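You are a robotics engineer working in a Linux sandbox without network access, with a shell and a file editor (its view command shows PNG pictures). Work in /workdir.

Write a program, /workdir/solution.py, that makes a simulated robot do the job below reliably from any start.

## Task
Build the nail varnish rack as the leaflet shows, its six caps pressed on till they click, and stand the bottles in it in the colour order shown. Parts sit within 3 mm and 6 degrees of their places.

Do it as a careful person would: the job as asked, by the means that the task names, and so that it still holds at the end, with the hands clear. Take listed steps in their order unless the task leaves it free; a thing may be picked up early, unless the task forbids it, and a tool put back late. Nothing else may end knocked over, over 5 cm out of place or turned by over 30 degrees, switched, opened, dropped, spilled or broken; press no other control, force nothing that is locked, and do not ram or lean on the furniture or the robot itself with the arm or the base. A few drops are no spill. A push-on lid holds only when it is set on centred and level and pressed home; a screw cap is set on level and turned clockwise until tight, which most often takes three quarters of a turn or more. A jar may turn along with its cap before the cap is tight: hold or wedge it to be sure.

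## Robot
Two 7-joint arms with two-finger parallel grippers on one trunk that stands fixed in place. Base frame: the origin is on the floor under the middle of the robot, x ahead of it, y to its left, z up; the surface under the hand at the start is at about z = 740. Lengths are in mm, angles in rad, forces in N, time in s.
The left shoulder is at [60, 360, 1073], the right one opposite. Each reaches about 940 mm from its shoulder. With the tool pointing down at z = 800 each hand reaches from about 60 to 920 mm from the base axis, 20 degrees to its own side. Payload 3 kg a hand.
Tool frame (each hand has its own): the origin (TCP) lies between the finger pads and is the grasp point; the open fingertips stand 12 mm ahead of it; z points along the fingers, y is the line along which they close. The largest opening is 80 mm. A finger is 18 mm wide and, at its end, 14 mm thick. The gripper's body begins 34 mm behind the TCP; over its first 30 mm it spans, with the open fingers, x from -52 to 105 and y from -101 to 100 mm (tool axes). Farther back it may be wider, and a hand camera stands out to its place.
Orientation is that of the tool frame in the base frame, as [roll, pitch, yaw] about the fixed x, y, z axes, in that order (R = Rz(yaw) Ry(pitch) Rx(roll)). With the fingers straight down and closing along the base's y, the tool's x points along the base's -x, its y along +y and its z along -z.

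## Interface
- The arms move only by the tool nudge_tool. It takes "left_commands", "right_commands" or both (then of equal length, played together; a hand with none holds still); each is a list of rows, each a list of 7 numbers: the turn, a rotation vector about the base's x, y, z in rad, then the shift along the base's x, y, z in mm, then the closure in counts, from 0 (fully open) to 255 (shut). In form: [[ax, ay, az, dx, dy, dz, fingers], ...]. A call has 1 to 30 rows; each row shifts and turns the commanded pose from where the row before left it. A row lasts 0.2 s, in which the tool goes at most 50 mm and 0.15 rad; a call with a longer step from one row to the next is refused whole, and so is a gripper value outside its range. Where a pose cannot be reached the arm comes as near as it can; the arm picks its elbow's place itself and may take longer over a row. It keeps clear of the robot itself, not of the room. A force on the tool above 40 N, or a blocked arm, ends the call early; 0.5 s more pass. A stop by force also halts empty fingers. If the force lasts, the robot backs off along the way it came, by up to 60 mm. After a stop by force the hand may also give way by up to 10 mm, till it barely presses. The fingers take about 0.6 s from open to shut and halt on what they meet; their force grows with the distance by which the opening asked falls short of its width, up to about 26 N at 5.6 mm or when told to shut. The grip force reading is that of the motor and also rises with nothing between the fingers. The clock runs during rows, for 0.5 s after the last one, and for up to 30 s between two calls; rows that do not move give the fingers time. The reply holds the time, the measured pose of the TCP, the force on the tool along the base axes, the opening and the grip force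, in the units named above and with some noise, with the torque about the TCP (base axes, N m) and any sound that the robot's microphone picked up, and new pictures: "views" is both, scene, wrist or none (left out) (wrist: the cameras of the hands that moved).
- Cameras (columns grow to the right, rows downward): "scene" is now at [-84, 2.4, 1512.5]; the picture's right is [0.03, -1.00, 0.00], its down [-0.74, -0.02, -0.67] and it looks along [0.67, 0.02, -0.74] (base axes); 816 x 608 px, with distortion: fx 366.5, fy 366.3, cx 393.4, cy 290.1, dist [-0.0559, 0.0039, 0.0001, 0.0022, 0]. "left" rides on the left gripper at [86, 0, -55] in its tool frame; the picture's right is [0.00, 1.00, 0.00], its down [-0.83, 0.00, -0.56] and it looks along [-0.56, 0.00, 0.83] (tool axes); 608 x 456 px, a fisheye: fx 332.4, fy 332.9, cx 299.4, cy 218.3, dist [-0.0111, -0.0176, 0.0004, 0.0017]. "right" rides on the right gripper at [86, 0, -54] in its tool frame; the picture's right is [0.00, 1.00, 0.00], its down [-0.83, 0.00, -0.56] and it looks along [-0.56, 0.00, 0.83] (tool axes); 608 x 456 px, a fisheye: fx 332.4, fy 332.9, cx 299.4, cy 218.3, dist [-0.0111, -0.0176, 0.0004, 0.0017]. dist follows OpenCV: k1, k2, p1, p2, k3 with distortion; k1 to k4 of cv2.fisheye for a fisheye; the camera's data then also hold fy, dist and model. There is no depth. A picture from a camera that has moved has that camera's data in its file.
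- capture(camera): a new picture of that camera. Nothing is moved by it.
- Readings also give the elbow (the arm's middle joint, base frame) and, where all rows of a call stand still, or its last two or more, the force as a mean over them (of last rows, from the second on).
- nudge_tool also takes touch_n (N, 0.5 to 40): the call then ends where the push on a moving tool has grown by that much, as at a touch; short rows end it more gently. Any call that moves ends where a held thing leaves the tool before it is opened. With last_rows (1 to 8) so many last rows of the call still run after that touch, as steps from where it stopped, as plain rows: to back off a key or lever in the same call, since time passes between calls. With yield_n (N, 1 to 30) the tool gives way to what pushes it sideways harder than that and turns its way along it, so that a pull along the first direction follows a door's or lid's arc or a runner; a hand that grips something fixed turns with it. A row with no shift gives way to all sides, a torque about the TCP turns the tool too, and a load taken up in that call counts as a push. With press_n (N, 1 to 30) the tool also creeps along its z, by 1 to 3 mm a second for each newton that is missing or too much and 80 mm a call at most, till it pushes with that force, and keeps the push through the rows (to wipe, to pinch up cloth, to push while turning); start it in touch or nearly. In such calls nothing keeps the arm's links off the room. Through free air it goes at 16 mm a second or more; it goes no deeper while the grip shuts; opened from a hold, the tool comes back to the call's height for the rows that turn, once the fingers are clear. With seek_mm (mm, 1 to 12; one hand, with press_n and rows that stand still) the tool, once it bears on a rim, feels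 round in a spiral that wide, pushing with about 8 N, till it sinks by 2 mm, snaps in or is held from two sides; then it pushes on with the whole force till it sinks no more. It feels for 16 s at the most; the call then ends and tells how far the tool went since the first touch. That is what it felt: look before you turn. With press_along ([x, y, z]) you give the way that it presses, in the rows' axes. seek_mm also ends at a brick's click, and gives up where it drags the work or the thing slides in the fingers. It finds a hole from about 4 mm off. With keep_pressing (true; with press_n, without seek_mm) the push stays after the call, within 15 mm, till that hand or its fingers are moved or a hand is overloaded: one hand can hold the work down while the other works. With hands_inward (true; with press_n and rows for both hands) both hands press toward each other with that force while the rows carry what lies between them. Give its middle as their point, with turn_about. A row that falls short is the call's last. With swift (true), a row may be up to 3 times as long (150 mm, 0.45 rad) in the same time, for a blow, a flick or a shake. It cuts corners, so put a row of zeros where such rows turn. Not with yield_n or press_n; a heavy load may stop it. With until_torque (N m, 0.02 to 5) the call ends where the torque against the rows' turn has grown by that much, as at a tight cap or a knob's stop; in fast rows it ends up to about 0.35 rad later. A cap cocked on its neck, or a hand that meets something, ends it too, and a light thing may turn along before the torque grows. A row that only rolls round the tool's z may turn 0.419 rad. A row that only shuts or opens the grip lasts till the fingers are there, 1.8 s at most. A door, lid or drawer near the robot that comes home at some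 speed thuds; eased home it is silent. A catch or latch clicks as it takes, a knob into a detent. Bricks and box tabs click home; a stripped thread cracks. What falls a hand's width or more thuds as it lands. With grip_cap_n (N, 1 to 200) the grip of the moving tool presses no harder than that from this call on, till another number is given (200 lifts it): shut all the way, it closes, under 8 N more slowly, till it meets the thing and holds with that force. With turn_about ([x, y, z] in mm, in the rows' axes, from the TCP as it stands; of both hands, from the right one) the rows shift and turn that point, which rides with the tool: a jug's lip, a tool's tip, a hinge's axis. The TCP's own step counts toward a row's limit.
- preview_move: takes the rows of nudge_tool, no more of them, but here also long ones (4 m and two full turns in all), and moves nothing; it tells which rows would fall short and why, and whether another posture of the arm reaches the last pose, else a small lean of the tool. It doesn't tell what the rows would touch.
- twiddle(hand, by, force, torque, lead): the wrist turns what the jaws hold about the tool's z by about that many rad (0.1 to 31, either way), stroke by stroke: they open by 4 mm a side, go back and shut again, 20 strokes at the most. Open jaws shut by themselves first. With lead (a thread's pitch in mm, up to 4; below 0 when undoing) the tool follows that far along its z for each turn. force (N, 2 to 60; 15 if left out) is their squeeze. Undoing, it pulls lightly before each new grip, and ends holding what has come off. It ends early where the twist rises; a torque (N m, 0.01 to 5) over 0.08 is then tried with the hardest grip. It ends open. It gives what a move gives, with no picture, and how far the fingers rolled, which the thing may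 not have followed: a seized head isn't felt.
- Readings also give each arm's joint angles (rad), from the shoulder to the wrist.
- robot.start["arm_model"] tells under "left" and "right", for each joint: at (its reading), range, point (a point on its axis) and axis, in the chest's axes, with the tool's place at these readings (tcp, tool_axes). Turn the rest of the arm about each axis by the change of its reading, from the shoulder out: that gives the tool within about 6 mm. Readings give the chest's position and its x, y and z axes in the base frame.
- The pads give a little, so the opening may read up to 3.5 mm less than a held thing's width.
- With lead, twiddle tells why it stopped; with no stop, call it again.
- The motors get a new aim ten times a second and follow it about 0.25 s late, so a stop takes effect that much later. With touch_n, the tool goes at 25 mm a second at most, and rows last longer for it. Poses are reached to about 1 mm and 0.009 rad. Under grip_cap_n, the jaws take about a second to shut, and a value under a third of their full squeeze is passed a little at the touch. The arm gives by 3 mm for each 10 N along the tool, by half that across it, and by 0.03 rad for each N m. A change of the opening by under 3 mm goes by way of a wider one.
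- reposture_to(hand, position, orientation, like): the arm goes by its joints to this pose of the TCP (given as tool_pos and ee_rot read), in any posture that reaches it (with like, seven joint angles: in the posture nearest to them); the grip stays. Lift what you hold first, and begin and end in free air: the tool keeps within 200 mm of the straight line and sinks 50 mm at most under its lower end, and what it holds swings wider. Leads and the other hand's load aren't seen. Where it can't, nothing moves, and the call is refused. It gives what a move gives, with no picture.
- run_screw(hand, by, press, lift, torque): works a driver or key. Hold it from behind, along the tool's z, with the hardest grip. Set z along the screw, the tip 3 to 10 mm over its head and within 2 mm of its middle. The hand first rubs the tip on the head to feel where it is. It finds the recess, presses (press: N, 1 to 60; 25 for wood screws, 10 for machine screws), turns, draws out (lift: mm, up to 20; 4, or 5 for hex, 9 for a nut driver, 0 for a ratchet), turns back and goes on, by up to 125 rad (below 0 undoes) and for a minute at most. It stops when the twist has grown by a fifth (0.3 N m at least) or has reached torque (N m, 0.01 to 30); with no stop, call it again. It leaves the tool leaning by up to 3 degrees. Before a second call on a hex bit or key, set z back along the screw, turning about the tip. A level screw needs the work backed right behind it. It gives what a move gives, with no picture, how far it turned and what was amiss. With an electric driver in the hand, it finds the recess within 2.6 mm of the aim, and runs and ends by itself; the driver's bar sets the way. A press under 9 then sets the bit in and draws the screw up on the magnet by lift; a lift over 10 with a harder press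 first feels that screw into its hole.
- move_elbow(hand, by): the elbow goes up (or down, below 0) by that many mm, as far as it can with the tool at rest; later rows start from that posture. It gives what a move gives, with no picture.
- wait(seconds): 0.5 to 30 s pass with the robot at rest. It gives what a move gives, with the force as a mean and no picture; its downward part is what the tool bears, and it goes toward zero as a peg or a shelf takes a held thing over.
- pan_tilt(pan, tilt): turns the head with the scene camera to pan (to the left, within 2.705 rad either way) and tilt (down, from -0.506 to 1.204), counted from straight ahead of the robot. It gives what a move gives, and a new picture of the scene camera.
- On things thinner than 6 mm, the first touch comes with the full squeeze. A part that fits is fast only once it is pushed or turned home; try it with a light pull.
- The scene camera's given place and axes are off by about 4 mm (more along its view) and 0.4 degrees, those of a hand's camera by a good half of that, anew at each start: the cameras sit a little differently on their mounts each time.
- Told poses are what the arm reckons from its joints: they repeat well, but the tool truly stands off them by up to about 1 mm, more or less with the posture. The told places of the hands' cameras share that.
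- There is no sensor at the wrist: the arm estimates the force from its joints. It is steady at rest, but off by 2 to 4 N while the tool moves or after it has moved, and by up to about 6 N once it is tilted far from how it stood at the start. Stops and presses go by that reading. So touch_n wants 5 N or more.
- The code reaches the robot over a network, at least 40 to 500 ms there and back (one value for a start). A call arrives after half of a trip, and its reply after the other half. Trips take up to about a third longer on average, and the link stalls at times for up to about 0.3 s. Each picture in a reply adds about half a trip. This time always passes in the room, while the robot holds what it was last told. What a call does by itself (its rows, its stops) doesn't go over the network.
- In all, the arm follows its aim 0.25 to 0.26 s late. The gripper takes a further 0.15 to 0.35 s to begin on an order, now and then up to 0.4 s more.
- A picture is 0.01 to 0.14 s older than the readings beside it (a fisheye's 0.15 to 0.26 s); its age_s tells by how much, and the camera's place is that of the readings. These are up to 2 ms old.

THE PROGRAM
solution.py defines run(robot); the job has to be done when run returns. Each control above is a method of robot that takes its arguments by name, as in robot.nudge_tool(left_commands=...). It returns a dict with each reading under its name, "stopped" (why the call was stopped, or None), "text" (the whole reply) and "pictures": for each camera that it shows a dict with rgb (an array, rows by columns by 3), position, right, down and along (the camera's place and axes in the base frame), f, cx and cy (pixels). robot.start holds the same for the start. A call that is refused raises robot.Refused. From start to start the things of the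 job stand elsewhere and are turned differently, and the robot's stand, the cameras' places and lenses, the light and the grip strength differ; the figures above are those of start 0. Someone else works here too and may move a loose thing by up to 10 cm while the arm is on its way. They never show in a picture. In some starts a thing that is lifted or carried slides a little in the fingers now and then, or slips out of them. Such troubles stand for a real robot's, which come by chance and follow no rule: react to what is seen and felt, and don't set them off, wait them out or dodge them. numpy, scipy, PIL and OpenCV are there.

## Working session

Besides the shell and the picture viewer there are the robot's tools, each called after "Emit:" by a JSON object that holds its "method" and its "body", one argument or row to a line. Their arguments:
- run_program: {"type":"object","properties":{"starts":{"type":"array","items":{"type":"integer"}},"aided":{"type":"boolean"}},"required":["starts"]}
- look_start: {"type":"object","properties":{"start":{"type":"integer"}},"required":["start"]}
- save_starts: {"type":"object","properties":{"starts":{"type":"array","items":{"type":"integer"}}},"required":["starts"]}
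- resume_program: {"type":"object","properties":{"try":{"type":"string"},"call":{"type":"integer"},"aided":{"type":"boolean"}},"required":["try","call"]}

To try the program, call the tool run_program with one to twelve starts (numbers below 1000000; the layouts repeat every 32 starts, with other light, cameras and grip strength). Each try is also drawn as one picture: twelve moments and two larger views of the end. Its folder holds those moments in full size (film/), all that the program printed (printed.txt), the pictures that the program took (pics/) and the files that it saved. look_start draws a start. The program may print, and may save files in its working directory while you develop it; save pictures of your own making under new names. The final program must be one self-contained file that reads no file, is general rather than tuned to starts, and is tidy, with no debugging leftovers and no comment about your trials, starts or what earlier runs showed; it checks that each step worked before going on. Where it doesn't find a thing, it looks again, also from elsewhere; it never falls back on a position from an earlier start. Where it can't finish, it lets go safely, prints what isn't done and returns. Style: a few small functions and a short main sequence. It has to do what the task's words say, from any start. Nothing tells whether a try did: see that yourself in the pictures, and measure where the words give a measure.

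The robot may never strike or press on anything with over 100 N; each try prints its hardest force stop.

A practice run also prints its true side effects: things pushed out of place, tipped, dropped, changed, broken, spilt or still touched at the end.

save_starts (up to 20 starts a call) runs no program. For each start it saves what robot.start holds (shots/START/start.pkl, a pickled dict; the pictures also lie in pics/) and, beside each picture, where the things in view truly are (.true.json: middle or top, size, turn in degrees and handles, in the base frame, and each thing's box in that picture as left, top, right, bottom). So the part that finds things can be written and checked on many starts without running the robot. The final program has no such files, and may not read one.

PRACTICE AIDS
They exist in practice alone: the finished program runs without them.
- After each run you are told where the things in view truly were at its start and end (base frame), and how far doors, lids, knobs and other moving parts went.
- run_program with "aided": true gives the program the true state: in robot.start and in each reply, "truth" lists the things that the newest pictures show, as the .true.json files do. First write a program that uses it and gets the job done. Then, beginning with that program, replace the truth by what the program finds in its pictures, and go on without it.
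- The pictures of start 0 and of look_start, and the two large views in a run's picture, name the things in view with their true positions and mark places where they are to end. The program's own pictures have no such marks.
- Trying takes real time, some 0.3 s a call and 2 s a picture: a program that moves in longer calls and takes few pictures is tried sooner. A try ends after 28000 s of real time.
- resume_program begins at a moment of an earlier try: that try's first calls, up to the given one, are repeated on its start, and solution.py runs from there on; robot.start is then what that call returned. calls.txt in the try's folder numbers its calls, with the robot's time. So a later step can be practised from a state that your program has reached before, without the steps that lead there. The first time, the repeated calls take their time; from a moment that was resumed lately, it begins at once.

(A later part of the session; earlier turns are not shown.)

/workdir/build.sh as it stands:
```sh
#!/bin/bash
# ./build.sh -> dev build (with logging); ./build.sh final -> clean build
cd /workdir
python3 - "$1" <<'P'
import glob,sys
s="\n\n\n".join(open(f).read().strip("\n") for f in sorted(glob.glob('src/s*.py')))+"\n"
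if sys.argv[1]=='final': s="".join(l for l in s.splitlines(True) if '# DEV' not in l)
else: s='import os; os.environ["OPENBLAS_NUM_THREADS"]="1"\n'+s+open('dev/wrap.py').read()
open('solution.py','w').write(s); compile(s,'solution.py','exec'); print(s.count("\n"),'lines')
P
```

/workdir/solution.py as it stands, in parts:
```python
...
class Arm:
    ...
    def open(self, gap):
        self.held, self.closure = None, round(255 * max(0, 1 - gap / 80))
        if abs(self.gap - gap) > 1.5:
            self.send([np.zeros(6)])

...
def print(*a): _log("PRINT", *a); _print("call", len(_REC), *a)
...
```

```bash
cd /workdir; cat src/s6_act.py
```

```text
# ---------------------------------------------------------------- moving

class Arm:
    def __init__(self, robot, hand):
        self.robot, self.hand, self.reply = robot, hand, robot.start
        self.mount, self.closure, self.heard_pop = None, 0, False
        self.held, self.hold, self.width = None, None, 0  # a thing, its pose in the tool frame and its width

    @property
    def pose(self):
        pose = shift(*self.reply[f"{self.hand}_tool_pos"])
        pose[:3, :3] = Rotation.from_euler("xyz", self.reply[f"{self.hand}_ee_rot"]).as_matrix()
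        return pose

    @property
    def gap(self):
        return self.reply[f"{self.hand}_finger_gap"]

    def heed(self, reply, feeling=False):
        """Takes in the reply to a move; tells whether the move ran to its end."""
        self.reply = reply
        self.heard_pop |= "pop" in reply["text"]
        if self.held:
            self.held.pose = self.pose @ self.hold
            if self.gap < 0.6 * self.width:
                thing, self.held = self.held, None
                raise Trouble(f"the {thing} slipped out of the fingers")
        if reply["stopped"] and not feeling:
            raise Trouble(f"the {self.hand} arm was {reply['stopped']}")
        return not reply["stopped"]

    def send(self, steps, **touch):
        """Plays steps (turn and shift); tells whether they all ran."""
        rows = [[*map(float, step), self.closure] for step in steps]
        return all(self.heed(self.robot.nudge_tool(**{f"{self.hand}_commands": rows[first:first + 30]}, **touch), bool(touch))
                   for first in range(0, len(rows), 30))

    def move(self, *poses, step=35, **touch):
        """Goes straight through poses, slowly on the way down. The arm sets its aim in whole millimetres."""
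        steps, here = [], self.pose
        for goal in poses:
            way = (goal - here)[:3, 3]
            for pose in sweep(self.hand, here, shift(*way.round() - way) @ goal, min(step, 25) if way[2] < 0 else step):
                steps.append(np.r_[rotation_between(here, pose), (pose - here)[:3, 3]])
                here = pose
            steps += [np.zeros(6)] * int(norm(way) > 12)
        return self.send(steps, **touch)

    def swing(self, goal):
        """Travels by the joints, in short legs. That keeps the elbow on top; in rows it would wander toward the wall."""
        way = sweep(self.hand, self.pose, goal, 20)
        for leg in np.array_split(way, (len(way) + 8) // 9):
            pose, joints = leg[-1], posture(self.hand, leg)[1][-1]
            joints[::2] *= -np.sign(SHOULDERS[self.hand][1])
            try:
                self.heed(self.robot.reposture_to(hand=self.hand, position=pose[:3, 3].tolist(), like=joints.tolist(),
                                                  orientation=Rotation.from_matrix(pose[:3, :3]).as_euler("xyz").tolist()))
            except self.robot.Refused:
                self.move(pose)

    def go(self, goal):
        for tolerance in ((0.6, 0.5), (1.5, 2)):
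            if (apart(self.pose, goal) > tolerance).any():
                self.move(goal)
        if apart(self.pose, goal).max() > 5:
            raise Trouble(f"the {self.hand} arm fell short")

    def feel(self, pose, force=7):
        """Creeps down to a pose till something is touched; tells how far above it the tool stopped."""
        self.move(pose, step=3, touch_n=force)
        return self.pose[2, 3] - pose[2, 3]

    def open(self, gap):
        self.held, self.closure = None, round(255 * max(0, 1 - gap / 80))
        if abs(self.gap - gap) > 1.5:
            self.send([np.zeros(6)])

    def rise(self, height, step=8):
        self.move(shift(z=height) @ self.pose, step=step)

    def let_go(self, play=PLAY):
        self.open(self.gap + play)
        self.rise(60, 15)

    def lower(self, target, deeper):
        """Lowers the held thing straight onto its target; tells how far above it the thing stopped."""
        way = (target - self.held.pose)[:3, 3]
        if abs(way[:2]).max() > 0.55:
            self.move(shift(*way[:2]) @ self.pose)
        self.feel(shift(z=way[2] - deeper) @ self.pose, 6)
        return self.held.pose[2, 3] - target[2, 3]

    def enter(self, above, *way):
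        """Takes the held part from above a joint along some poses into it; tells whether it got there."""
        self.go(above @ inv(self.hold))
        if len(way) > 1 and self.lower(way[0], 0) > 2.2:
            return False
        for pose in way[1:-1]:
            self.move(pose @ inv(self.hold), step=3)
        return self.lower(way[-1], 1.5) < 4.5

    def click(self):
        """Presses the held cap down till it is heard to snap."""
        for _ in range(10):
            if "snap" in self.reply["text"]:
                return
            if self.reply[f"{self.hand}_contact_force"][2] > 24:
                break
            self.send([(0, 0, 0, 0, 0, -2)])
        raise Trouble("the cap didn't click")

    def look(self):
        picture = self.robot.capture(camera=self.hand)["pictures"][self.hand]
        hand = Thing("hand", pose=self.pose, shape=hand_shape(round(self.gap)))
        return View(picture, self.pose @ (MOUNT if self.mount is None else self.mount), hand)


# ---------------------------------------------------------------- the job

ENTRIES = {  # The ways into the joints. A side goes corner first, and a shelf keeps off the edge of the next step.
    "side": [shift(69 + x, 0, z) @ turn(y=tilt * DEG) @ shift(-69) for x, z, tilt in ((-4, 22, 5), (-4, 4, 5), (1.3, 4, 5), (1.3, 4, 0))],
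    "shelf": [shift(-3, 0, 37), shift(-3, 0, 25), shift(0.5, 0, 25)], "cap": [shift(z=24)], "bottle": [shift(z=24)]}
NEARBY = [np.sqrt(i % 12) * np.array([1.15 * np.cos(2.4 * i - 1.7), 0.8 * np.sin(2.4 * i - 1.7)]) for i in range(18)]  # a spiral
TOURS = (((-250, 380, 15, 0), (-250, 130, 15, 0), (28, 130, 0, 0), (28, 380, 0, 0)),  # ahead of the mat's middle, aside, tilt, yaw
         ((-230, 260, 30, 0), (-110, 20, 10, 0), (90, 60, -10, -90), (120, 270, -5, -90), (60, 330, 0, 90), (-120, 330, 0, 90)))
ATTITUDES = np.array([turn(z=yaw * DEG) @ DOWN @ turn(y=tilt * DEG) for yaw in range(0, 360, 30) for tilt in range(-45, 46, 3)])
SLIDES = [shift(x, 0, z) for x, z in ((7, 0), (-7, 0), (0, 7), (0, 14))] + [turn(y=tilt * DEG) for tilt in (-30, -15, 15, 30)]


class Builder:
    def __init__(self, robot):
        self.robot, self.table = robot, Table()
        self.arms = {hand: Arm(robot, hand) for hand in HANDS}
        self.doubtful = []  # caps that may have sprung up

    # ---- getting about

    def fly(self, arm, goal):
        load = carry(inv(arm.pose), arm.held.points) if arm.held else np.zeros((0, 3))
        top, *bends = route(self.table.terrain([arm.held]), arm.hand, arm.pose, goal, arm.gap, load)
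        if apart(arm.pose, top)[0] > 1:
            arm.move(top)
        for pose in bends:
            arm.swing(pose)
        if apart(arm.pose, goal).max() > 2:
            arm.go(goal)

    def park(self, but=None):
        for hand, arm in self.arms.items():
            if arm is not but and apart(arm.pose, PARKS[hand])[0] > 20:
                self.fly(arm, PARKS[hand])

    def travel(self, arm, goal):
        self.park(but=arm)
        self.fly(arm, goal)

    def hover(self, point, gap):
        """Brings the fingertips of a hand to a point, in whichever attitude is easiest; gives its arm."""
        tools, terrain = shift(*point) @ ATTITUDES @ shift(z=-12), self.table.terrain()
        hand, costs = min(((hand, terrain.cost(hand, tools, gap)) for hand in HANDS), key=lambda pair: pair[1].min())
        if np.isinf(costs).all():
            raise Trouble("a place is out of reach")
        arm = self.arms[hand]
        arm.open(min(gap, arm.gap))
        self.travel(arm, tools[np.argmin(costs)])
        arm.open(gap)
        return arm

    # ---- looking

    def tour(self, arm, lookouts):
        """Pictures of the table from those of the lookouts that the hand reaches."""
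        side, views = np.sign(SHOULDERS[arm.hand][1]), []
        middle = self.table.mat.pose[:2, 3] if self.table.mat else AHEAD
        for x, y, tilt, yaw in lookouts:
            pose = shift(*middle) @ shift(x, side * y, TABLE_Z + 250) @ turn(y=tilt * DEG) @ turn(z=side * yaw * DEG) @ DOWN
            if np.isfinite(posture(arm.hand, pose[None])[2]):
                self.travel(arm, pose)
                arm.open(80)
                views.append(arm.look())
        if arm.mount is None:
            arm.mount = camera_mount(views)
            for view in views:
                view.pose = view.hand.pose @ arm.mount
        return views

    def survey(self, thorough=False):
        """Looks the table over, from further places too if asked to or where something is missing."""
        views = []
        if not self.table.mat:
            self.park()
            self.table.mat = find_mat([View(self.robot.capture(camera="scene")["pictures"]["scene"])])
        for lookouts in TOURS:
            if not views or thorough or self.table.missing():
                views += [view for arm in self.arms.values() for view in self.tour(arm, lookouts)]
                self.table.update(views)

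    def examine(self, arm, thing):
        """Finds a thing's exact pose from close by."""
        table = self.table
        thing.views = [arm.look(), *thing.views[:2]]
        share = refit_resting([thing], thing.views, table.known, table.mat, slack(table.mat, thing))
        if thing.kind == "cap":
            refit_resting([thing], thing.views[:1], table.known, table.mat, (2, 2, 0.3, 12, 12, 12), tumbles(thing))
        elif share < SURE and not thing.colour:
            refit_resting([thing], thing.views, table.known, table.mat, LEANING, tumbles(thing))
        if refit([thing], thing.views[:1], table.known, (2, 2, 0.1, 0.05, 0.05, 2)) < 0.38:
            table.loose.remove(thing)
            raise Trouble(f"the {thing} isn't where it was")

    def inspect(self, thing):
        self.examine(self.hover(thing.middle + 60 * UP, 80), thing)

    def check_hold(self, arm, view):
        """Finds how the held thing sits in the fingers."""
        thing = arm.held
        guesses = {"cap": tumbles(thing), "shelf": [thing.pose @ shift(y=y) for y in range(-96, 97, 12)]}.get(thing.kind, [])
        share = refit([thing], [view], self.table.known, (2, 0.2, 2, 0.5, 4, 0.5), arm.pose, [*arm.pose @ SLIDES @ arm.hold, *guesses])
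        if share < 0.35:
            raise Trouble(f"the {thing} has shifted in the fingers")
        arm.hold = inv(arm.pose) @ thing.pose

    def check_seat(self, arm, thing, seat):
        """Makes sure that a part sits in its place, and counts it to the rack. A cap has told so by its click."""
        table, views, pitch = self.table, [arm.look()], 2 * np.pi / SYMMETRY[thing.kind]
        seat = seat @ turn(z=pitch * round(heading(inv(table.base.pose @ seat) @ thing.pose) / pitch))
        thing.pose = table.base.pose @ seat
        refit([thing, *table.rack], views, table.known, (2, 2, 0.3, 0.02, 0.02, 1))
        if thing.kind != "cap" and (refit([thing], views, table.known, (1, 1, 1, 1, 1, 1)) < (0.3 if thing.colour else 0.5)
                                    or (apart(thing.pose, table.base.pose @ seat) > (3, 6)).any()):
            raise Trouble(f"the {thing} doesn't sit right")
        thing.seat, thing.pose = seat, table.base.pose @ seat
        table.loose.remove(thing)
        table.rack.append(thing)

    # ---- handling

    @contextlib.contextmanager
    def trying(self, tool):
        """Shuns a tool pose from now on if there is trouble in the block."""
        self.table.shunned.append(tool)
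        yield
        self.table.shunned.pop()

    def pick(self, arm, thing, transfer):
        """Takes hold of a thing; tells whether the grasp still suited it after a closer look."""
        planned = thing.pose @ transfer.grasp
        height = max(55, 15 - self.table.terrain().hand_room(arm.hand, planned[None], 80)[2, 0])
        with self.trying(planned):
            self.travel(arm, shift(z=height) @ planned)
            arm.open(80)
            self.examine(arm, thing)
            tool = thing.pose @ transfer.grasp
            if apart(planned, tool)[1] > 6 or not self.table.terrain([thing]).admits(arm.hand, tool, transfer.gap, 1):
                return False
            arm.open(transfer.gap)
            arm.go(shift(z=height) @ tool)
            if arm.feel(tool) > 3:
                raise Trouble(f"the fingers met something on the way to the {thing}")
            arm.open(0)
            if not -3.5 < arm.gap - transfer.width < 2.5:
                raise Trouble(f"the fingers missed the {thing}")
        miss = inv(arm.pose) @ tool
        arm.hold = shift(miss[0, 3], 0, miss[2, 3]) @ turn(y=miss[0, 2]) @ inv(transfer.grasp)
        arm.held, arm.width, thing.views = thing, transfer.width, []
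        arm.rise(15)
        return True

    def aim(self, arm, target, offset, on_rack):
        """Brings the held thing to an offset from its target, going by pictures of both; gives the target as it was seen."""
        table, thing, seat = self.table, arm.held, inv(self.table.base.pose) @ target
        for _ in range(4):
            view = arm.look()
            self.check_hold(arm, view)
            if on_rack:
                if refit(table.rack, [view], table.known, (2, 2, 0.3, 0.02, 0.02, 1), shift(*target[:3, 3])) < 0.33:
                    raise Trouble("the rack isn't where it was")
                target = table.base.pose @ seat
            if not table.terrain([thing]).admits(arm.hand, target @ inv(arm.hold), arm.gap, 3):
                raise Trouble(f"the {thing} can't be set down as it is held")
            if apart(thing.pose, target @ offset).max() < 4:
                break
            arm.go(target @ offset @ inv(arm.hold))
        return target

    def insert(self, arm, target, seat):
        """Sets the held part into its joint. Where it lands on the rim, it is tried nearby."""
        base, thing = self.table.base, arm.held
        spin = inv(base.pose @ seat) @ target
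        entry = inv(spin) @ ENTRIES[thing.kind] @ spin
        self.travel(arm, target @ entry[0] @ inv(arm.hold))
        for aside in NEARBY:
            target = shift(*arm.pose[:2, :2] @ aside) @ self.aim(arm, base.pose @ seat @ spin, entry[0], True)
            if arm.enter(*target @ entry, target):
                return arm.click() if thing.kind == "cap" else None
        raise Trouble(f"the {thing} won't go in")

    def set_down(self, arm, target):
        self.travel(arm, shift(z=20) @ target @ inv(arm.hold))
        self.aim(arm, target, inv(target) @ shift(z=20) @ target, False)
        arm.go(shift(z=20) @ target @ inv(arm.hold))
        arm.lower(target, 0.5)

    def transfer(self, thing, transfer, seat=None):
        """One pick and place, onto the table or, if it ends the thing's way there, into a seat on the rack."""
        arm, seating = self.arms[transfer.hand], seat is not None and transfer.final
        if not self.pick(arm, thing, transfer):
            return
        if transfer.target is None:
            self.check_hold(arm, arm.look())
            self.put_down(arm)
        else:
            with self.trying(transfer.target @ transfer.grasp):
                if seating:
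                    self.insert(arm, transfer.target, seat)
                else:
                    self.set_down(arm, transfer.target)
        arm.let_go(transfer.gap - transfer.width + 1)
        if seating:
            self.check_seat(arm, thing, seat)
        else:
            thing.pose = settled(self.table.mat, thing)
            self.examine(arm, thing)

    def press_caps(self):
        """Pressing one cap on can make another spring up with a pop. Then each is pressed again, with the fingertips."""
        for _ in range(30):
            for arm in self.arms.values():
                if arm.heard_pop:
                    arm.heard_pop, self.doubtful = False, [part for part in self.table.rack if part.kind == "cap"]
            if not self.doubtful:
                return
            arm = self.hover(self.doubtful[0].middle + 17 * UP, 0)
            arm.move(shift(z=-24) @ arm.pose, step=1.5, touch_n=14)
            arm.rise(20)
            self.doubtful.pop(0)
        raise Trouble("the caps don't stay on")

    def push(self, arm, path):
        """Pushes the base along a path."""
        base = self.table.base
        self.travel(arm, shift(z=40) @ path[0])
        arm.open(80)
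        if arm.feel(path[0]) > 3 or not arm.move(*path[1:], step=4, touch_n=30):
            raise Trouble("the base is stuck")
        base.pose = settled(self.table.mat, base.at(shift(*(path[-1] - path[1])[:2, 3]) @ base.pose))
        arm.move(path[-2] @ inv(path[-1]) @ arm.pose, step=5)
        arm.let_go()

    def put_down(self, arm):
        """Lowers the held thing onto a free spot, as level as the hand can hold it there; failing that, where it is."""
        table, thing = self.table, arm.held
        turned = [thing.at(attitude @ arm.hold) for attitude in ATTITUDES]
        lifts = np.array([shift(*-held.middle[:2], 10 - held.points[:, 2].min()) for held in turned])
        leans = np.array([min(norm((rest - held.pose)[2, :3]) for rest in RESTS[thing.kind]) for held in turned])
        tools = np.reshape([spot @ lifts @ ATTITUDES for spot in table.spots(thing, 5)], (-1, 4, 4))
        costs = table.terrain([thing]).cost(arm.hand, tools, arm.gap + PLAY) + np.resize(20 * leans, len(tools))
        arm.rise(15)
        if np.isfinite(costs).any():
            self.travel(arm, shift(z=20) @ tools[np.argmin(costs)])
        arm.feel(shift(z=TABLE_Z - 10 - thing.points[:, 2].min()) @ arm.pose, 6)

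    def free_hands(self):
        for arm in self.arms.values():
            if arm.held:
                self.put_down(arm)
            if arm.pose[2, 3] < TABLE_Z + 220:
                arm.let_go()

    # ---- deciding

    def site_base(self):
        """Pushes the bare base to where it stands firm and within easy reach, clearing its way first."""
        table = self.table
        for _ in range(12):
            push = len(table.rack) == 1 and not table.litter() and table.best_push()
            if not push:
                return
            hand, path, lane = push
            in_the_way = [thing for thing in table.loose if thing.kind != "side" and (
                lane.holds(thing.points).any() or Terrain(world_hulls([thing])).hand_room(hand, path, 80)[1].min() < 0)]
            if not in_the_way:
                self.push(self.arms[hand], path)
                self.survey()
            elif way := first_of(table.way_aside(thing, [lane]) for thing in in_the_way):
                self.transfer(*way)
            else:
                return

    def make_room(self):
        table = self.table
        for _ in range(12):
            ways = (table.way_aside(thing) or table.way_to_unblock(thing, table.places_aside(thing)) for thing in table.hemmed_in())
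            if way := first_of(ways):
                self.transfer(*way)
            elif table.traps_litter():
                table.loose.append(table.rack.pop())
            else:
                return

    def fit_part(self, part):
        """Brings a part into its place, with as many changes of grip and neighbours moved as that takes."""
        table = self.table
        remedies = [self.inspect, table.overlook_neighbours]
        for _ in range(12):
            things, goals = [thing for thing in table.loose if str(thing) == str(part)], [table.base.pose @ part.pose]
            if not things:
                raise Trouble(f"no {part} is in sight")
            if way := table.way(things, goals):
                self.transfer(*way, part.pose)
            elif way := table.way_to_unblock(things[0], goals):
                self.transfer(*way)
            elif remedies:
                with contextlib.suppress(Trouble):
                    remedies.pop(0)(things[0])
            else:
                break
            if part not in table.to_do():
                return
        raise Trouble(f"there is no way to fit the {part}")

    def build(self, thorough):
        """Looks the table over and does what is left to do; tells whether nothing was."""
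        self.free_hands()
        self.survey(thorough)
        self.site_base()
        self.make_room()
        parts = self.table.to_do()
        for part in parts:
            if part.kind == "bottle":
                self.press_caps()
            self.fit_part(part)
        self.press_caps()
        return not parts


def run(robot):
    builder, setbacks = Builder(robot), collections.Counter()  # by the number of parts that are left to fit
    while (count := setbacks[len(builder.table.to_do())]) < 6 and sum(setbacks.values()) < 25:
        try:
            if builder.build(thorough=count > 1):
                break
        except (Trouble, robot.Refused) as trouble:
            print(f"Trouble: {trouble}.")
        setbacks[len(builder.table.to_do())] += 1
    for step in (builder.free_hands, builder.park):
        with contextlib.suppress(Trouble, robot.Refused):
            step()
    left = builder.doubtful + builder.table.to_do()
    print("Not fitted: " + ", ".join(map(str, left)) if left else "The rack is built and filled.")
```

```bash
cd /workdir; cp -r src old/src_v7a; python3 - <<'P'
import glob
s="\n\n\n".join(open(f).read().strip("\n") for f in sorted(glob.glob('old/src_v6/s*.py')))+"\n"
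s="".join(l for l in s.splitlines(True) if '# DEV' not in l)
open('solution.py','w').write(s); compile(s,'solution.py','exec'); print(s.count("\n"),'lines')
P
cp solution.py old/solution_v6_clean.py; grep -n "_DROPS\|pickle\|truth" solution.py
```

```text
1552 lines
```

Emit:
{"method": "run_program", "body": {
  "starts": [236,237,238,239]
}}

```text
start 236: the program ran to its end; ended at 1155 s after 596 calls; force stops 0; side effects: none; picture: runs/022_start236/film.png
truly, at the start (base frame, mm): rack base middle [681.0, 149.0, 757.0], turned 95.0 degrees; stepped rack side middle [683.0, -33.0, 798.0], turned -90.0 degrees; stepped rack side middle [683.0, -79.0, 798.0], turned -90.0 degrees; rack shelf middle [454.0, 384.0, 746.0], turned 77.0 degrees; red varnish bottle middle [832.0, -237.0, 778.0], turned 122.0 degrees; orange varnish bottle middle [845.0, -57.0, 778.0], turned -60.0 degrees; yellow varnish bottle middle [526.0, -48.0, 784.0], turned -132.0 degrees; rack shelf middle [636.0, 380.0, 752.0], turned -90.0 degrees; green varnish bottle middle [903.0, 94.0, 778.0], turned 67.0 degrees; teal varnish bottle middle [615.0, -371.0, 778.0], turned -131.0 degrees; blue varnish bottle middle [703.0, -218.0, 784.0], turned 178.0 degrees; rack shelf middle [718.0, 379.0, 752.0], turned -90.0 degrees; purple varnish bottle middle [706.0, -331.0, 778.0], turned 119.0 degrees; pink varnish bottle middle [526.0, 13.0, 784.0], turned -90.0 degrees; white varnish bottle middle [784.0, -158.0, 784.0], turned -57.0 degrees; gold end cap middle [646.0, 524.0, 747.0], turned 107.0 degrees
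truly, at the end (base frame, mm): rack base middle [682.0, 149.0, 757.0], turned 95.0 degrees; stepped rack side middle [674.0, 236.0, 808.0], turned -85.0 degrees; stepped rack side middle [690.0, 61.0, 808.0], turned -85.0 degrees; rack shelf middle [636.0, 144.0, 788.0], turned -85.0 degrees; red varnish bottle middle [632.0, 192.0, 824.0], turned -174.0 degrees; orange varnish bottle middle [636.0, 144.0, 824.0], turned 50.0 degrees; yellow varnish bottle middle [642.0, 96.0, 824.0], turned -127.0 degrees; rack shelf middle [683.0, 149.0, 816.0], turned -85.0 degrees; green varnish bottle middle [679.0, 196.0, 852.0], turned -123.0 degrees; teal varnish bottle middle [683.0, 148.0, 852.0], turned -81.0 degrees; blue varnish bottle middle [687.0, 101.0, 852.0], turned -147.0 degrees; rack shelf middle [729.0, 152.0, 844.0], turned -85.0 degrees; purple varnish bottle middle [724.0, 201.0, 880.0], turned -26.0 degrees; pink varnish bottle middle [729.0, 153.0, 880.0], turned -100.0 degrees; white varnish bottle middle [733.0, 104.0, 880.0], turned -22.0 degrees; gold end cap middle [720.0, 240.0, 858.0], turned 22.0 degrees
The rack is built and filled.

start 237: the program ran to its end; ended at 1418 s after 758 calls; force stops 0; side effects: none; picture: runs/022_start237/film.png
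truly, at the start (base frame, mm): rack base middle [688.0, 125.0, 757.0], turned -90.0 degrees; stepped rack side middle [688.0, -28.0, 798.0], turned -90.0 degrees; stepped rack side middle [688.0, -74.0, 798.0], turned -90.0 degrees; rack shelf middle [429.0, 396.0, 746.0], turned -85.0 degrees; red varnish bottle middle [687.0, -160.0, 784.0], turned 131.0 degrees; orange varnish bottle middle [423.0, 1.0, 778.0], turned -41.0 degrees; yellow varnish bottle middle [591.0, -338.0, 755.0], turned 2.0 degrees; rack shelf middle [547.0, 392.0, 752.0], turned -84.0 degrees; green varnish bottle middle [879.0, -77.0, 755.0], turned 94.0 degrees; teal varnish bottle middle [753.0, -170.0, 784.0], turned -132.0 degrees; blue varnish bottle middle [812.0, -262.0, 784.0], turned 54.0 degrees; rack shelf middle [720.0, 385.0, 752.0], turned -90.0 degrees; purple varnish bottle middle [591.0, -77.0, 784.0], turned 93.0 degrees; pink varnish bottle middle [686.0, -354.0, 778.0], turned -30.0 degrees; white varnish bottle middle [441.0, -38.0, 755.0], turned 91.0 degrees; gold end cap middle [812.0, 215.0, 753.0], turned -78.0 degrees
truly, at the end (base frame, mm): rack base middle [661.0, 113.0, 757.0], turned -90.0 degrees; stepped rack side middle [661.0, 25.0, 808.0], turned -90.0 degrees; stepped rack side middle [662.0, 201.0, 808.0], turned -90.0 degrees; rack shelf middle [708.0, 113.0, 844.0], turned 90.0 degrees; red varnish bottle middle [616.0, 161.0, 824.0], turned 85.0 degrees; orange varnish bottle middle [615.0, 114.0, 824.0], turned -41.0 degrees; yellow varnish bottle middle [616.0, 65.0, 824.0], turned -160.0 degrees; rack shelf middle [616.0, 113.0, 788.0], turned -90.0 degrees; green varnish bottle middle [662.0, 162.0, 852.0], turned 38.0 degrees; teal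 varnish bottle middle [662.0, 113.0, 852.0], turned 168.0 degrees; blue varnish bottle middle [662.0, 65.0, 852.0], turned 98.0 degrees; rack shelf middle [662.0, 113.0, 816.0], turned -90.0 degrees; purple varnish bottle middle [708.0, 161.0, 880.0], turned 33.0 degrees; pink varnish bottle middle [708.0, 113.0, 880.0], turned 29.0 degrees; white varnish bottle middle [707.0, 66.0, 880.0], turned -123.0 degrees; gold end cap middle [662.0, 201.0, 830.0], turned -94.0 degrees
Trouble: the rack isn't where it was.
The rack is built and filled.

start 238: the program ran to its end; ended at 1795 s after 818 calls; force stops 0; side effects: none; picture: runs/022_start238/film.png
truly, at the start (base frame, mm): rack base middle [688.0, 25.0, 757.0], turned -90.0 degrees; stepped rack side middle [688.0, -128.0, 798.0], turned -90.0 degrees; stepped rack side middle [688.0, -174.0, 798.0], turned -90.0 degrees; rack shelf middle [482.0, 139.0, 751.0], turned 48.0 degrees; red varnish bottle middle [737.0, -266.0, 784.0], turned 174.0 degrees; orange varnish bottle middle [834.0, -430.0, 778.0], turned 31.0 degrees; yellow varnish bottle middle [886.0, -187.0, 755.0], turned -92.0 degrees; rack shelf middle [638.0, 285.0, 752.0], turned -90.0 degrees; green varnish bottle middle [430.0, -206.0, 778.0], turned 149.0 degrees; teal varnish bottle middle [782.0, -319.0, 784.0], turned -11.0 degrees; blue varnish bottle middle [889.0, -136.0, 755.0], turned -93.0 degrees; rack shelf middle [720.0, 285.0, 752.0], turned -90.0 degrees; purple varnish bottle middle [939.0, -217.0, 778.0], turned -76.0 degrees; pink varnish bottle middle [371.0, -352.0, 778.0], turned 56.0 degrees; white varnish bottle middle [807.0, -53.0, 784.0], turned -92.0 degrees; gold end cap middle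 [747.0, 520.0, 747.0], turned 73.0 degrees
truly, at the end (base frame, mm): rack base middle [689.0, 25.0, 757.0], turned -90.0 degrees; stepped rack side middle [689.0, -63.0, 808.0], turned -90.0 degrees; stepped rack side middle [689.0, 113.0, 808.0], turned -90.0 degrees; rack shelf middle [734.0, 24.0, 844.0], turned -90.0 degrees; red varnish bottle middle [642.0, 72.0, 824.0], turned -172.0 degrees; orange varnish bottle middle [642.0, 24.0, 824.0], turned 75.0 degrees; yellow varnish bottle middle [644.0, -24.0, 824.0], turned 38.0 degrees; rack shelf middle [643.0, 24.0, 788.0], turned -90.0 degrees; green varnish bottle middle [689.0, 72.0, 852.0], turned 148.0 degrees; teal varnish bottle middle [690.0, 25.0, 852.0], turned 35.0 degrees; blue varnish bottle middle [690.0, -25.0, 852.0], turned -15.0 degrees; rack shelf middle [689.0, 24.0, 816.0], turned -90.0 degrees; purple varnish bottle middle [733.0, 72.0, 880.0], turned -62.0 degrees; pink varnish bottle middle [735.0, 25.0, 880.0], turned -3.0 degrees; white varnish bottle middle [736.0, -24.0, 880.0], turned 118.0 degrees; gold end cap middle [643.0, 113.0, 802.0], turned 58.0 degrees
Trouble: the side slipped out of the fingers.
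Trouble: the side slipped out of the fingers.
The rack is built and filled.

start 239: the program ran to its end; ended at 1059 s after 590 calls; force stops 0; side effects: none; picture: runs/022_start239/film.png
truly, at the start (base frame, mm): rack base middle [694.0, 39.0, 757.0], turned -89.0 degrees; stepped rack side middle [697.0, -114.0, 798.0], turned -89.0 degrees; stepped rack side middle [698.0, -160.0, 798.0], turned -89.0 degrees; rack shelf middle [518.0, 355.0, 752.0], turned 24.0 degrees; red varnish bottle middle [393.0, -170.0, 778.0], turned 80.0 degrees; orange varnish bottle middle [561.0, -89.0, 784.0], turned -91.0 degrees; yellow varnish bottle middle [804.0, -431.0, 778.0], turned -89.0 degrees; rack shelf middle [433.0, 153.0, 746.0], turned 68.0 degrees; green varnish bottle middle [596.0, -195.0, 784.0], turned 62.0 degrees; teal varnish bottle middle [884.0, -228.0, 755.0], turned 96.0 degrees; blue varnish bottle middle [528.0, -408.0, 778.0], turned -97.0 degrees; rack shelf middle [721.0, 300.0, 752.0], turned -89.0 degrees; purple varnish bottle middle [359.0, -85.0, 778.0], turned 132.0 degrees; pink varnish bottle middle [749.0, -435.0, 778.0], turned -27.0 degrees; white varnish bottle middle [869.0, -97.0, 778.0], turned 86.0 degrees; gold end cap middle [646.0, 482.0, 747.0], turned -175.0 degrees
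truly, at the end (base frame, mm): rack base middle [695.0, 40.0, 757.0], turned -89.0 degrees; stepped rack side middle [694.0, 128.0, 808.0], turned -89.0 degrees; stepped rack side middle [697.0, -48.0, 808.0], turned -89.0 degrees; rack shelf middle [650.0, 39.0, 788.0], turned -89.0 degrees; red varnish bottle middle [649.0, 88.0, 824.0], turned 36.0 degrees; orange varnish bottle middle [649.0, 38.0, 824.0], turned -75.0 degrees; yellow varnish bottle middle [651.0, -9.0, 824.0], turned -43.0 degrees; rack shelf middle [696.0, 39.0, 816.0], turned 91.0 degrees; green varnish bottle middle [694.0, 88.0, 852.0], turned 78.0 degrees; teal varnish bottle middle [695.0, 40.0, 852.0], turned 76.0 degrees; blue varnish bottle middle [696.0, -9.0, 852.0], turned -51.0 degrees; rack shelf middle [741.0, 40.0, 844.0], turned -89.0 degrees; purple varnish bottle middle [741.0, 88.0, 880.0], turned 163.0 degrees; pink varnish bottle middle [742.0, 40.0, 880.0], turned 19.0 degrees; white varnish bottle middle [742.0, -8.0, 880.0], turned 11.0 degrees; gold end cap middle [651.0, -49.0, 802.0], turned 170.0 degrees
The rack is built and filled.
```

View /workdir/runs/022_start238/film.png

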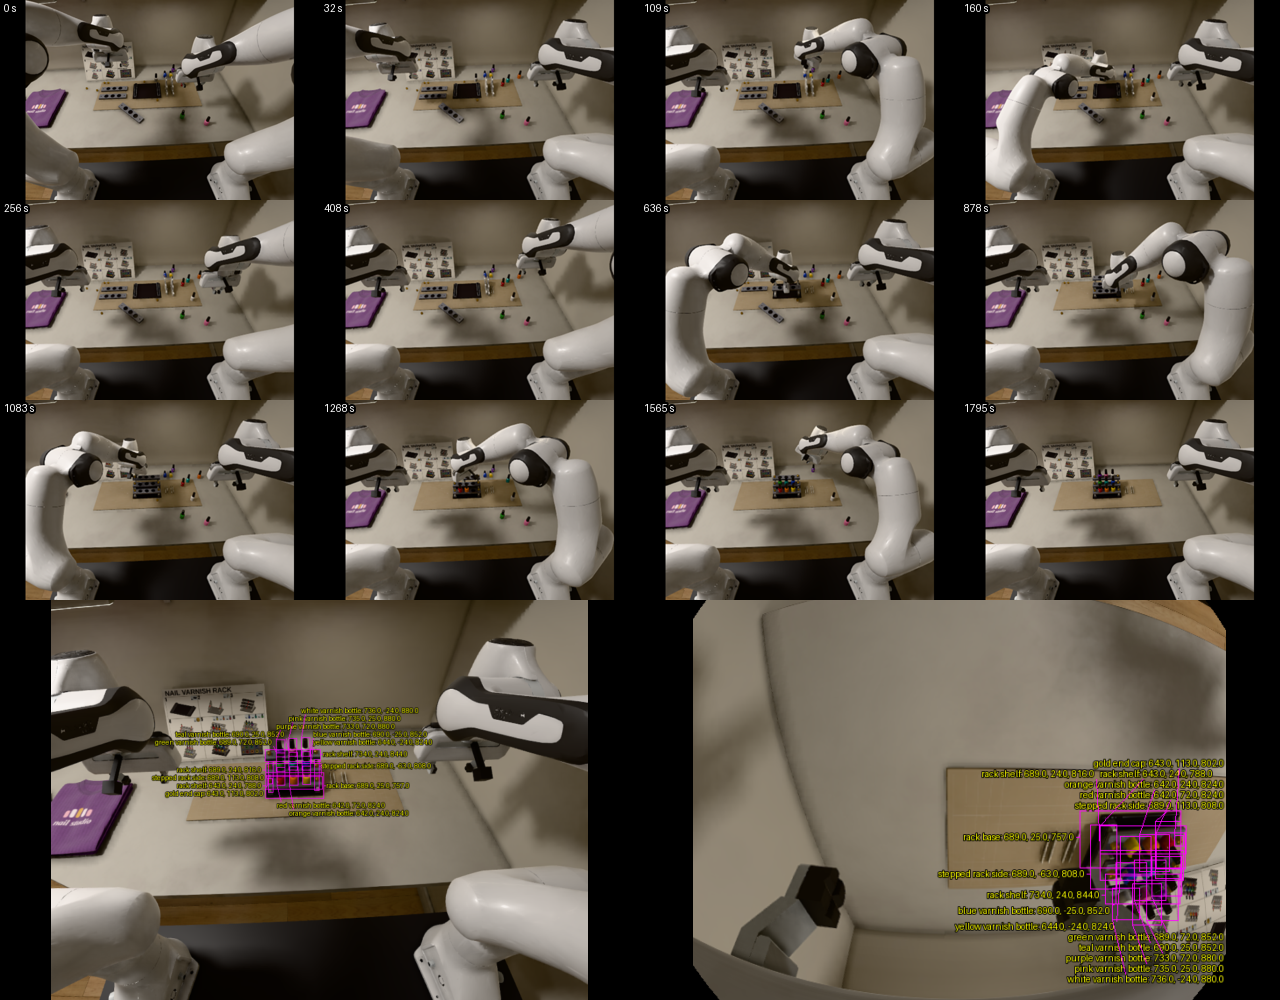

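```bash
cd /workdir; cat dev/space.py; cat dev/ed.py; cat dev/dv.py; cat dev/resume.py
```

```text
# offline test of the search in space
exec(open('/workdir/dev/dv.py').read())
CASES=[('021_start224',197,'shelf'),('021_start224',240,'shelf'),('021_start226',207,'shelf'),('021_start226',249,'shelf'),('021_start226',836,'shelf'),
('021_start227',287,'shelf'),('021_start227',330,'shelf'),('021_start231',296,'shelf'),('021_start231',339,'shelf'),('021_start234',247,'shelf'),('021_start234',290,'shelf'),
('021_start235',741,'white'),('021_start235',784,'white'),('021_start225',95,'side'),('021_start225',292,'side'),('021_start231',129,'side'),('021_start230',127,'side')]
def load(run,n):
    V,R=runviews(run)
    k=[int(l.split()[2]) for l in open(f'runs/{run}/log.txt') if l.startswith(f'{n} update')][0]
    views=[v for m,v in V.items() if m<=n and v.hand][-k:]
    T={(q['name'],tuple(q['centre'])):q for r in R[max(0,n-26):n+1] for q in (lambda x:x['things'] if isinstance(x,dict) else x)(r.get('truth') or [])}
    t=loadtable(run,n-1); t.rails=[0,0]
    return t,views,list(T.values())
if __name__=='__main__':
  for i,(run,n,what) in list(enumerate(CASES))[int(os.environ.get("O",0))::int(os.environ.get("S",1))]:
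    if sys.argv[1:] and str(i) not in sys.argv[1:]: continue
    t,views,T=load(run,n); t0=time.time(); before=[x.middle for x in t.loose]
    try: t.update(views)
    except Trouble as e: print(i,run,n,e); continue
    print(i,run[-3:],n,len(views),'%.0fs'%(time.time()-t0),'rack',len(t.rack),'missing',[c or k for k,c in t.missing().elements()],' '.join('%s %.2f %s T%.0f %s;'%(x.colour or x.kind,x.share,x.middle.round(),_tilt(x),compare(x,T)) for x in t.loose if '!!' in compare(x,T) or min(norm(before-x.middle,axis=1))>8),flush=True)
import glob
def sub(old,new):
    hits=[f for f in glob.glob('/workdir/src/s*.py')+['/workdir/dev/wrap.py','/workdir/dev/fake.py'] if old in open(f).read()]
    assert len(hits)==1 and open(hits[0]).read().count(old)==1,(old,hits)
    s=open(hits[0]).read(); open(hits[0],'w').write(s.replace(old,new))
def between(a,b,new):
    hits=[f for f in glob.glob('/workdir/src/s*.py') if a in open(f).read()]
    assert len(hits)==1,(a,hits)
    s=open(hits[0]).read(); i=s.index(a); j=s.index(b,i) if b else len(s); open(hits[0],'w').write(s[:i]+new+s[j:])
import os; os.environ["OPENBLAS_NUM_THREADS"]="1"
import glob,pickle,sys,time,json
sys.path.insert(0,'/workdir'); sys.path.insert(0,'/workdir/dev')
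for f in sorted(glob.glob('/workdir/src/s*.py')): exec(compile(open(f).read(),f,'exec'))
exec(compile(open('/workdir/dev/wrap.py').read(),'/workdir/dev/wrap.py','exec')); print=_print
from cam0 import tile,save,grid as gridlines,Cam
from tab import truth
np.set_printoptions(precision=2,suppress=True,linewidth=170)
def toolpose(reply,h):
    T=shift(*reply[h+'_tool_pos']); T[:3,:3]=Rotation.from_euler('xyz',reply[h+'_ee_rot']).as_matrix(); return T
def vec(T): return np.r_[T[:3,3],Rotation.from_matrix(T[:3,:3]).as_rotvec()/DEG]
def overlay(view,things,others=(),k=2,crop=None,gamma=.7):
    im=cv2.resize((255*(view.rgb/255.)**gamma).astype(np.uint8),None,fx=k,fy=k,interpolation=cv2.INTER_CUBIC)
    P,_=view.outline(things,others)
    for u in view.pixels(P): cv2.circle(im,tuple(((u+.5)*k).astype(int).tolist()),0 if k<3 else 1,(0,255,0),-1)
    if crop:
        m=(view.pixels(things[0].middle)*k).astype(int); c=int(crop*k); im=np.pad(im,((c,c),(c,c),(0,0))); m=np.clip(m,0,[608*k,456*k]).astype(int); im=im[m[1]:m[1]+2*c,m[0]:m[0]+2*c]
    return im[::-1,::-1] if view.fisheye else im
def oldviews(run):
    V={h:[] for h in HANDS}
    for s in pickle.load(open(f'runs/{run}/shots.pkl','rb')):
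        if s['model']!='fisheye': continue
        h=s['hand']; T=toolpose(s['reply'],h); V[h].append(View(s,T@MOUNT,Thing('hand',pose=T,shape=hand_shape(80))))
    for h in HANDS:
        M=camera_mount(V[h])
        for v in V[h]: v.pose=v.hand.pose@M
    return V['left']+V['right']
def compare(t,T):
    c=[q for q in T if t.kind in q['name'] and (t.kind!='bottle' or t.colour in q['name'])]
    if not c: return ''
    q=min(c,key=lambda q:norm(q['centre']-t.middle)); d=t.middle-q['centre']
    if t.kind=='cap' and norm(d)>12: return 'at %s'%t.middle.round()
    tilt=np.arccos(np.clip(t.pose[2,2],-1,1))/DEG
    dy='' if t.colour else ' yaw%+.1f'%((heading(t.pose)/DEG-q['yaw']-90+90)%180-90 if t.kind!='side' else (heading(t.pose)/DEG-q['yaw']-90+180)%360-180)
    return '%s%s tilt%+.0f'%(d.round(1),dy,tilt-q['tilt'])+(' !!!!' if norm(d)>4 or abs(tilt-q['tilt'])>6 else '')
_RUNS={}
def runviews(run):
    """call number -> View (with calibrated mounts), and the replies"""
    if run in _RUNS: return _RUNS[run]
    start,rec=pickle.load(open(f'/workdir/runs/{run}/rec.pkl','rb'))
    files=sorted(glob.glob(f'/workdir/runs/{run}/pics/*.png'),key=lambda f:int(os.path.basename(f).split('_')[0]))[3:]
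    V={}; last=start
    for i,(a,b,r) in enumerate(rec): last={**last,**r}; rec[i]=(a,b,last)
    for (n,(name,k,r)),f in zip([(i+1,c) for i,c in enumerate(rec) if c[0]=='capture'],files):
        h=k['camera']; p={**r['pictures'][h],'rgb':cv2.imread(f)[...,::-1].copy()}
        if h=='scene': V[n]=View(p); V[n].name=h; continue
        T=toolpose(r,h); V[n]=View(p,T@MOUNT,Thing('hand',pose=T,shape=hand_shape(round(r[h+'_finger_gap'])))); V[n].name=h
    c=f'/workdir/runs/{run}/mounts.pkl'
    if not os.path.exists(c): pickle.dump({h:camera_mount([v for v in V.values() if v.name==h][:4]) for h in HANDS},open(c,'wb'))
    M=pickle.load(open(c,'rb'))
    for v in V.values():
        if v.hand: v.pose=v.hand.pose@M[v.name]
    _RUNS[run]=V,[start]+[r for _,_,r in rec]; return _RUNS[run]
def crop(view,point,mm=22,size=200,gamma=.8):
    u=view.pixels(np.array(point,float)); k=size/2/(mm*view.focal[0]/norm(view.eye-point))
    im=cv2.warpAffine(view.rgb,np.float32([[-k,0,size/2+k*u[0]],[0,-k,size/2+k*u[1]]]),(size,size),flags=cv2.INTER_CUBIC)
    return (255*(im/255.)**gamma).astype(np.uint8)

def loadtable(run,call):
    S=pickle.load(open(f'/workdir/runs/{run}/states.pkl','rb')); th,room,sh=S[max(n for n in S if n<=call)]
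    return maketable(th,room,sh)
def maketable(th,room,sh=()):
    t=Table(); th=[Thing(k,c,p,seat=s) for k,c,p,s in th]; t.mat,t.leaflet,t.base=th[:3]; t.rack=[x for x in th if x.seat is not None]; t.loose=[x for x in th[2:] if x.seat is None]; t.room=room; t.shunned=list(sh); return t
# resume.py RUN CALL [python code run with b=builder]: dev build that starts with the table known at that call
exec(open('dev/dv.py').read())
run_,call=sys.argv[1],int(sys.argv[2]); os.system('./build.sh'); runviews(run_)
S=pickle.load(open(f'runs/{run_}/states.pkl','rb')); st=S[max(n for n in S if n<=call)]; M=pickle.load(open(f'runs/{run_}/mounts.pkl','rb'))
import zlib,base64
L=lambda a: None if a is None else np.asarray(a).tolist()
data=([(k,c,L(p),L(s)) for k,c,p,s in st[0]],[L(h) for h in st[1]],{h:L(m) for h,m in M.items()})
open('solution.py','a').write(f'''
import zlib as _z, base64 as _b
_init = Builder.__init__
def _resumed(b, robot):
    _init(b, robot); th, room, M = _pk.loads(_z.decompress(_b.b64decode({base64.b64encode(zlib.compress(pickle.dumps(data)))!r})))
    t = b.table; th = [Thing(k, c, np.array(p), seat=None if s is None else np.array(s)) for k, c, p, s in th]; t.mat, t.leaflet, t.base = th[:3]
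    t.rack = [x for x in th if x.seat is not None]; t.loose = [x for x in th[2:] if x.seat is None]; t.room = [np.array(h) for h in room]; t.rails = [0, 0]
    for h, a in b.arms.items(): a.mount = np.array(M[h]); a.closure = round(255 * (1 - a.gap / 80))
    _BENCH.append(b)
    exec({(sys.argv[3] if len(sys.argv)>3 else "")!r}, dict(globals(), b=b, t=t))
Builder.__init__ = _resumed
''')
```

```bash
cd /workdir; cat dev/slips.py; grep -h "slipped\|shifted" runs/01[0-6]_*/printed.txt runs/020_*/printed.txt runs/022_*/printed.txt | sed 's/call [0-9]* //' | sort | uniq -c; python3 dev/slips.py 2>&1 | tail -40
```

```text
import glob,pickle,re,numpy as np
for r in sorted(glob.glob('runs/01[01456]_*')+glob.glob('runs/02*')):
    try: L=open(r+'/log.txt').read().split('\n'); 
    except: continue
    ns=[(int(l.split()[0]),l.split('the ')[1].split(' slipped')[0]) for l in L if 'slipped' in l and 'PRINT' in l]
    if not ns: continue
    st,rec=pickle.load(open(r+'/rec.pkl','rb'))
    for n,what in ns:
        name,k,rp=rec[n-1]; h=k.get('hand') or ('left' if 'left_commands' in k else 'right')
        p=np.array(rp[h+'_tool_pos'])
        # where it lay afterwards
        land=''
        for _,_,q in rec[n:n+30]:
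            t=q.get('truth'); t=t['things'] if isinstance(t,dict) else t
            c=[x for x in t or [] if what.split()[-1] in x['name'] and (what.split()[0] in x['name']) and x['tilt']>3]
            if c: land=str([(x['centre'],x['tilt']) for x in c]); break
        print(r[5:].replace('_start',':'),what,'call',n,name[:5],'tool after',p.round(),'tilted:',land)
      1 TROUBLE the gold cap slipped out of the fingers
      1 TROUBLE the green bottle has shifted in the fingers
      1 Trouble: the gold cap slipped out of the fingers.
      1 Trouble: the green bottle slipped out of the fingers.
      1 Trouble: the pink bottle slipped out of the fingers.
      1 Trouble: the purple bottle slipped out of the fingers.
      8 Trouble: the shelf slipped out of the fingers.
      4 Trouble: the side slipped out of the fingers.
      1 Trouble: the white bottle slipped out of the fingers.
010:87 gold cap call 339 nudge tool after [551. 151. 774.] tilted: 
011:72 purple bottle call 412 nudge tool after [710. 106. 781.] tilted: [([707.0, 84.0, 760.0], 97)]
011:72 pink bottle call 461 nudge tool after [594. -67. 920.] tilted: [([617.0, -7.0, 761.0], 90)]
015:106 shelf call 140 nudge tool after [521. 109. 776.] tilted: 
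015:108 side call 44 repos tool after [712. 103. 873.] tilted: 
015:109 shelf call 162 repos tool after [617. 258. 880.] tilted: 
015:109 shelf call 224 nudge tool after [428. 396. 898.] tilted: 
015:113 shelf call 212 nudge tool after [502. 264. 880.] tilted: 
015:123 green bottle call 42 nudge tool after [859.  46. 852.] tilted: [([857.0, 43.0, 755.0], 90)]
015:149 white bottle call 721 nudge tool after [ 625. -234.  954.] tilted: [([629.0, -230.0, 761.0], 90)]
016:162 shelf call 243 nudge tool after [536. 274. 900.] tilted: [([507.0, -141.0, 751.0], 10)]
016:169 shelf call 218 nudge tool after [642. 126. 836.] tilted: 
016:169 shelf call 322 nudge tool after [720. 387. 778.] tilted: 
020:182 side call 135 repos tool after [725. 163. 877.] tilted: [([665.0, 217.0, 763.0], 87)]
020:208 shelf call 274 nudge tool after [688. 333. 853.] tilted: 
020:215 gold cap call 313 repos tool after [692.  20. 896.] tilted: 
021:226 shelf call 114 nudge tool after [537. 274. 872.] tilted: [([507.0, -141.0, 751.0], 10)]
021:229 side call 206 repos tool after [734.   6. 876.] tilted: [([404.0, 73.0, 745.0], 90)]
021:229 gold cap call 624 repos tool after [549.  69. 875.] tilted: 
021:229 gold cap call 865 repos tool after [491.  67. 800.] tilted: 
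021:229 teal bottle call 1181 nudge tool after [ 433. -250.  952.] tilted: [([453.0, -179.0, 755.0], 90)]
021:232 shelf call 195 nudge tool after [731. 193. 892.] tilted: 
021:233 gold cap call 210 repos tool after [488. 200. 810.] tilted: 
021:235 white bottle call 663 nudge tool after [ 516. -572.  946.] tilted: [([536.0, -511.0, 755.0], 90)]
```

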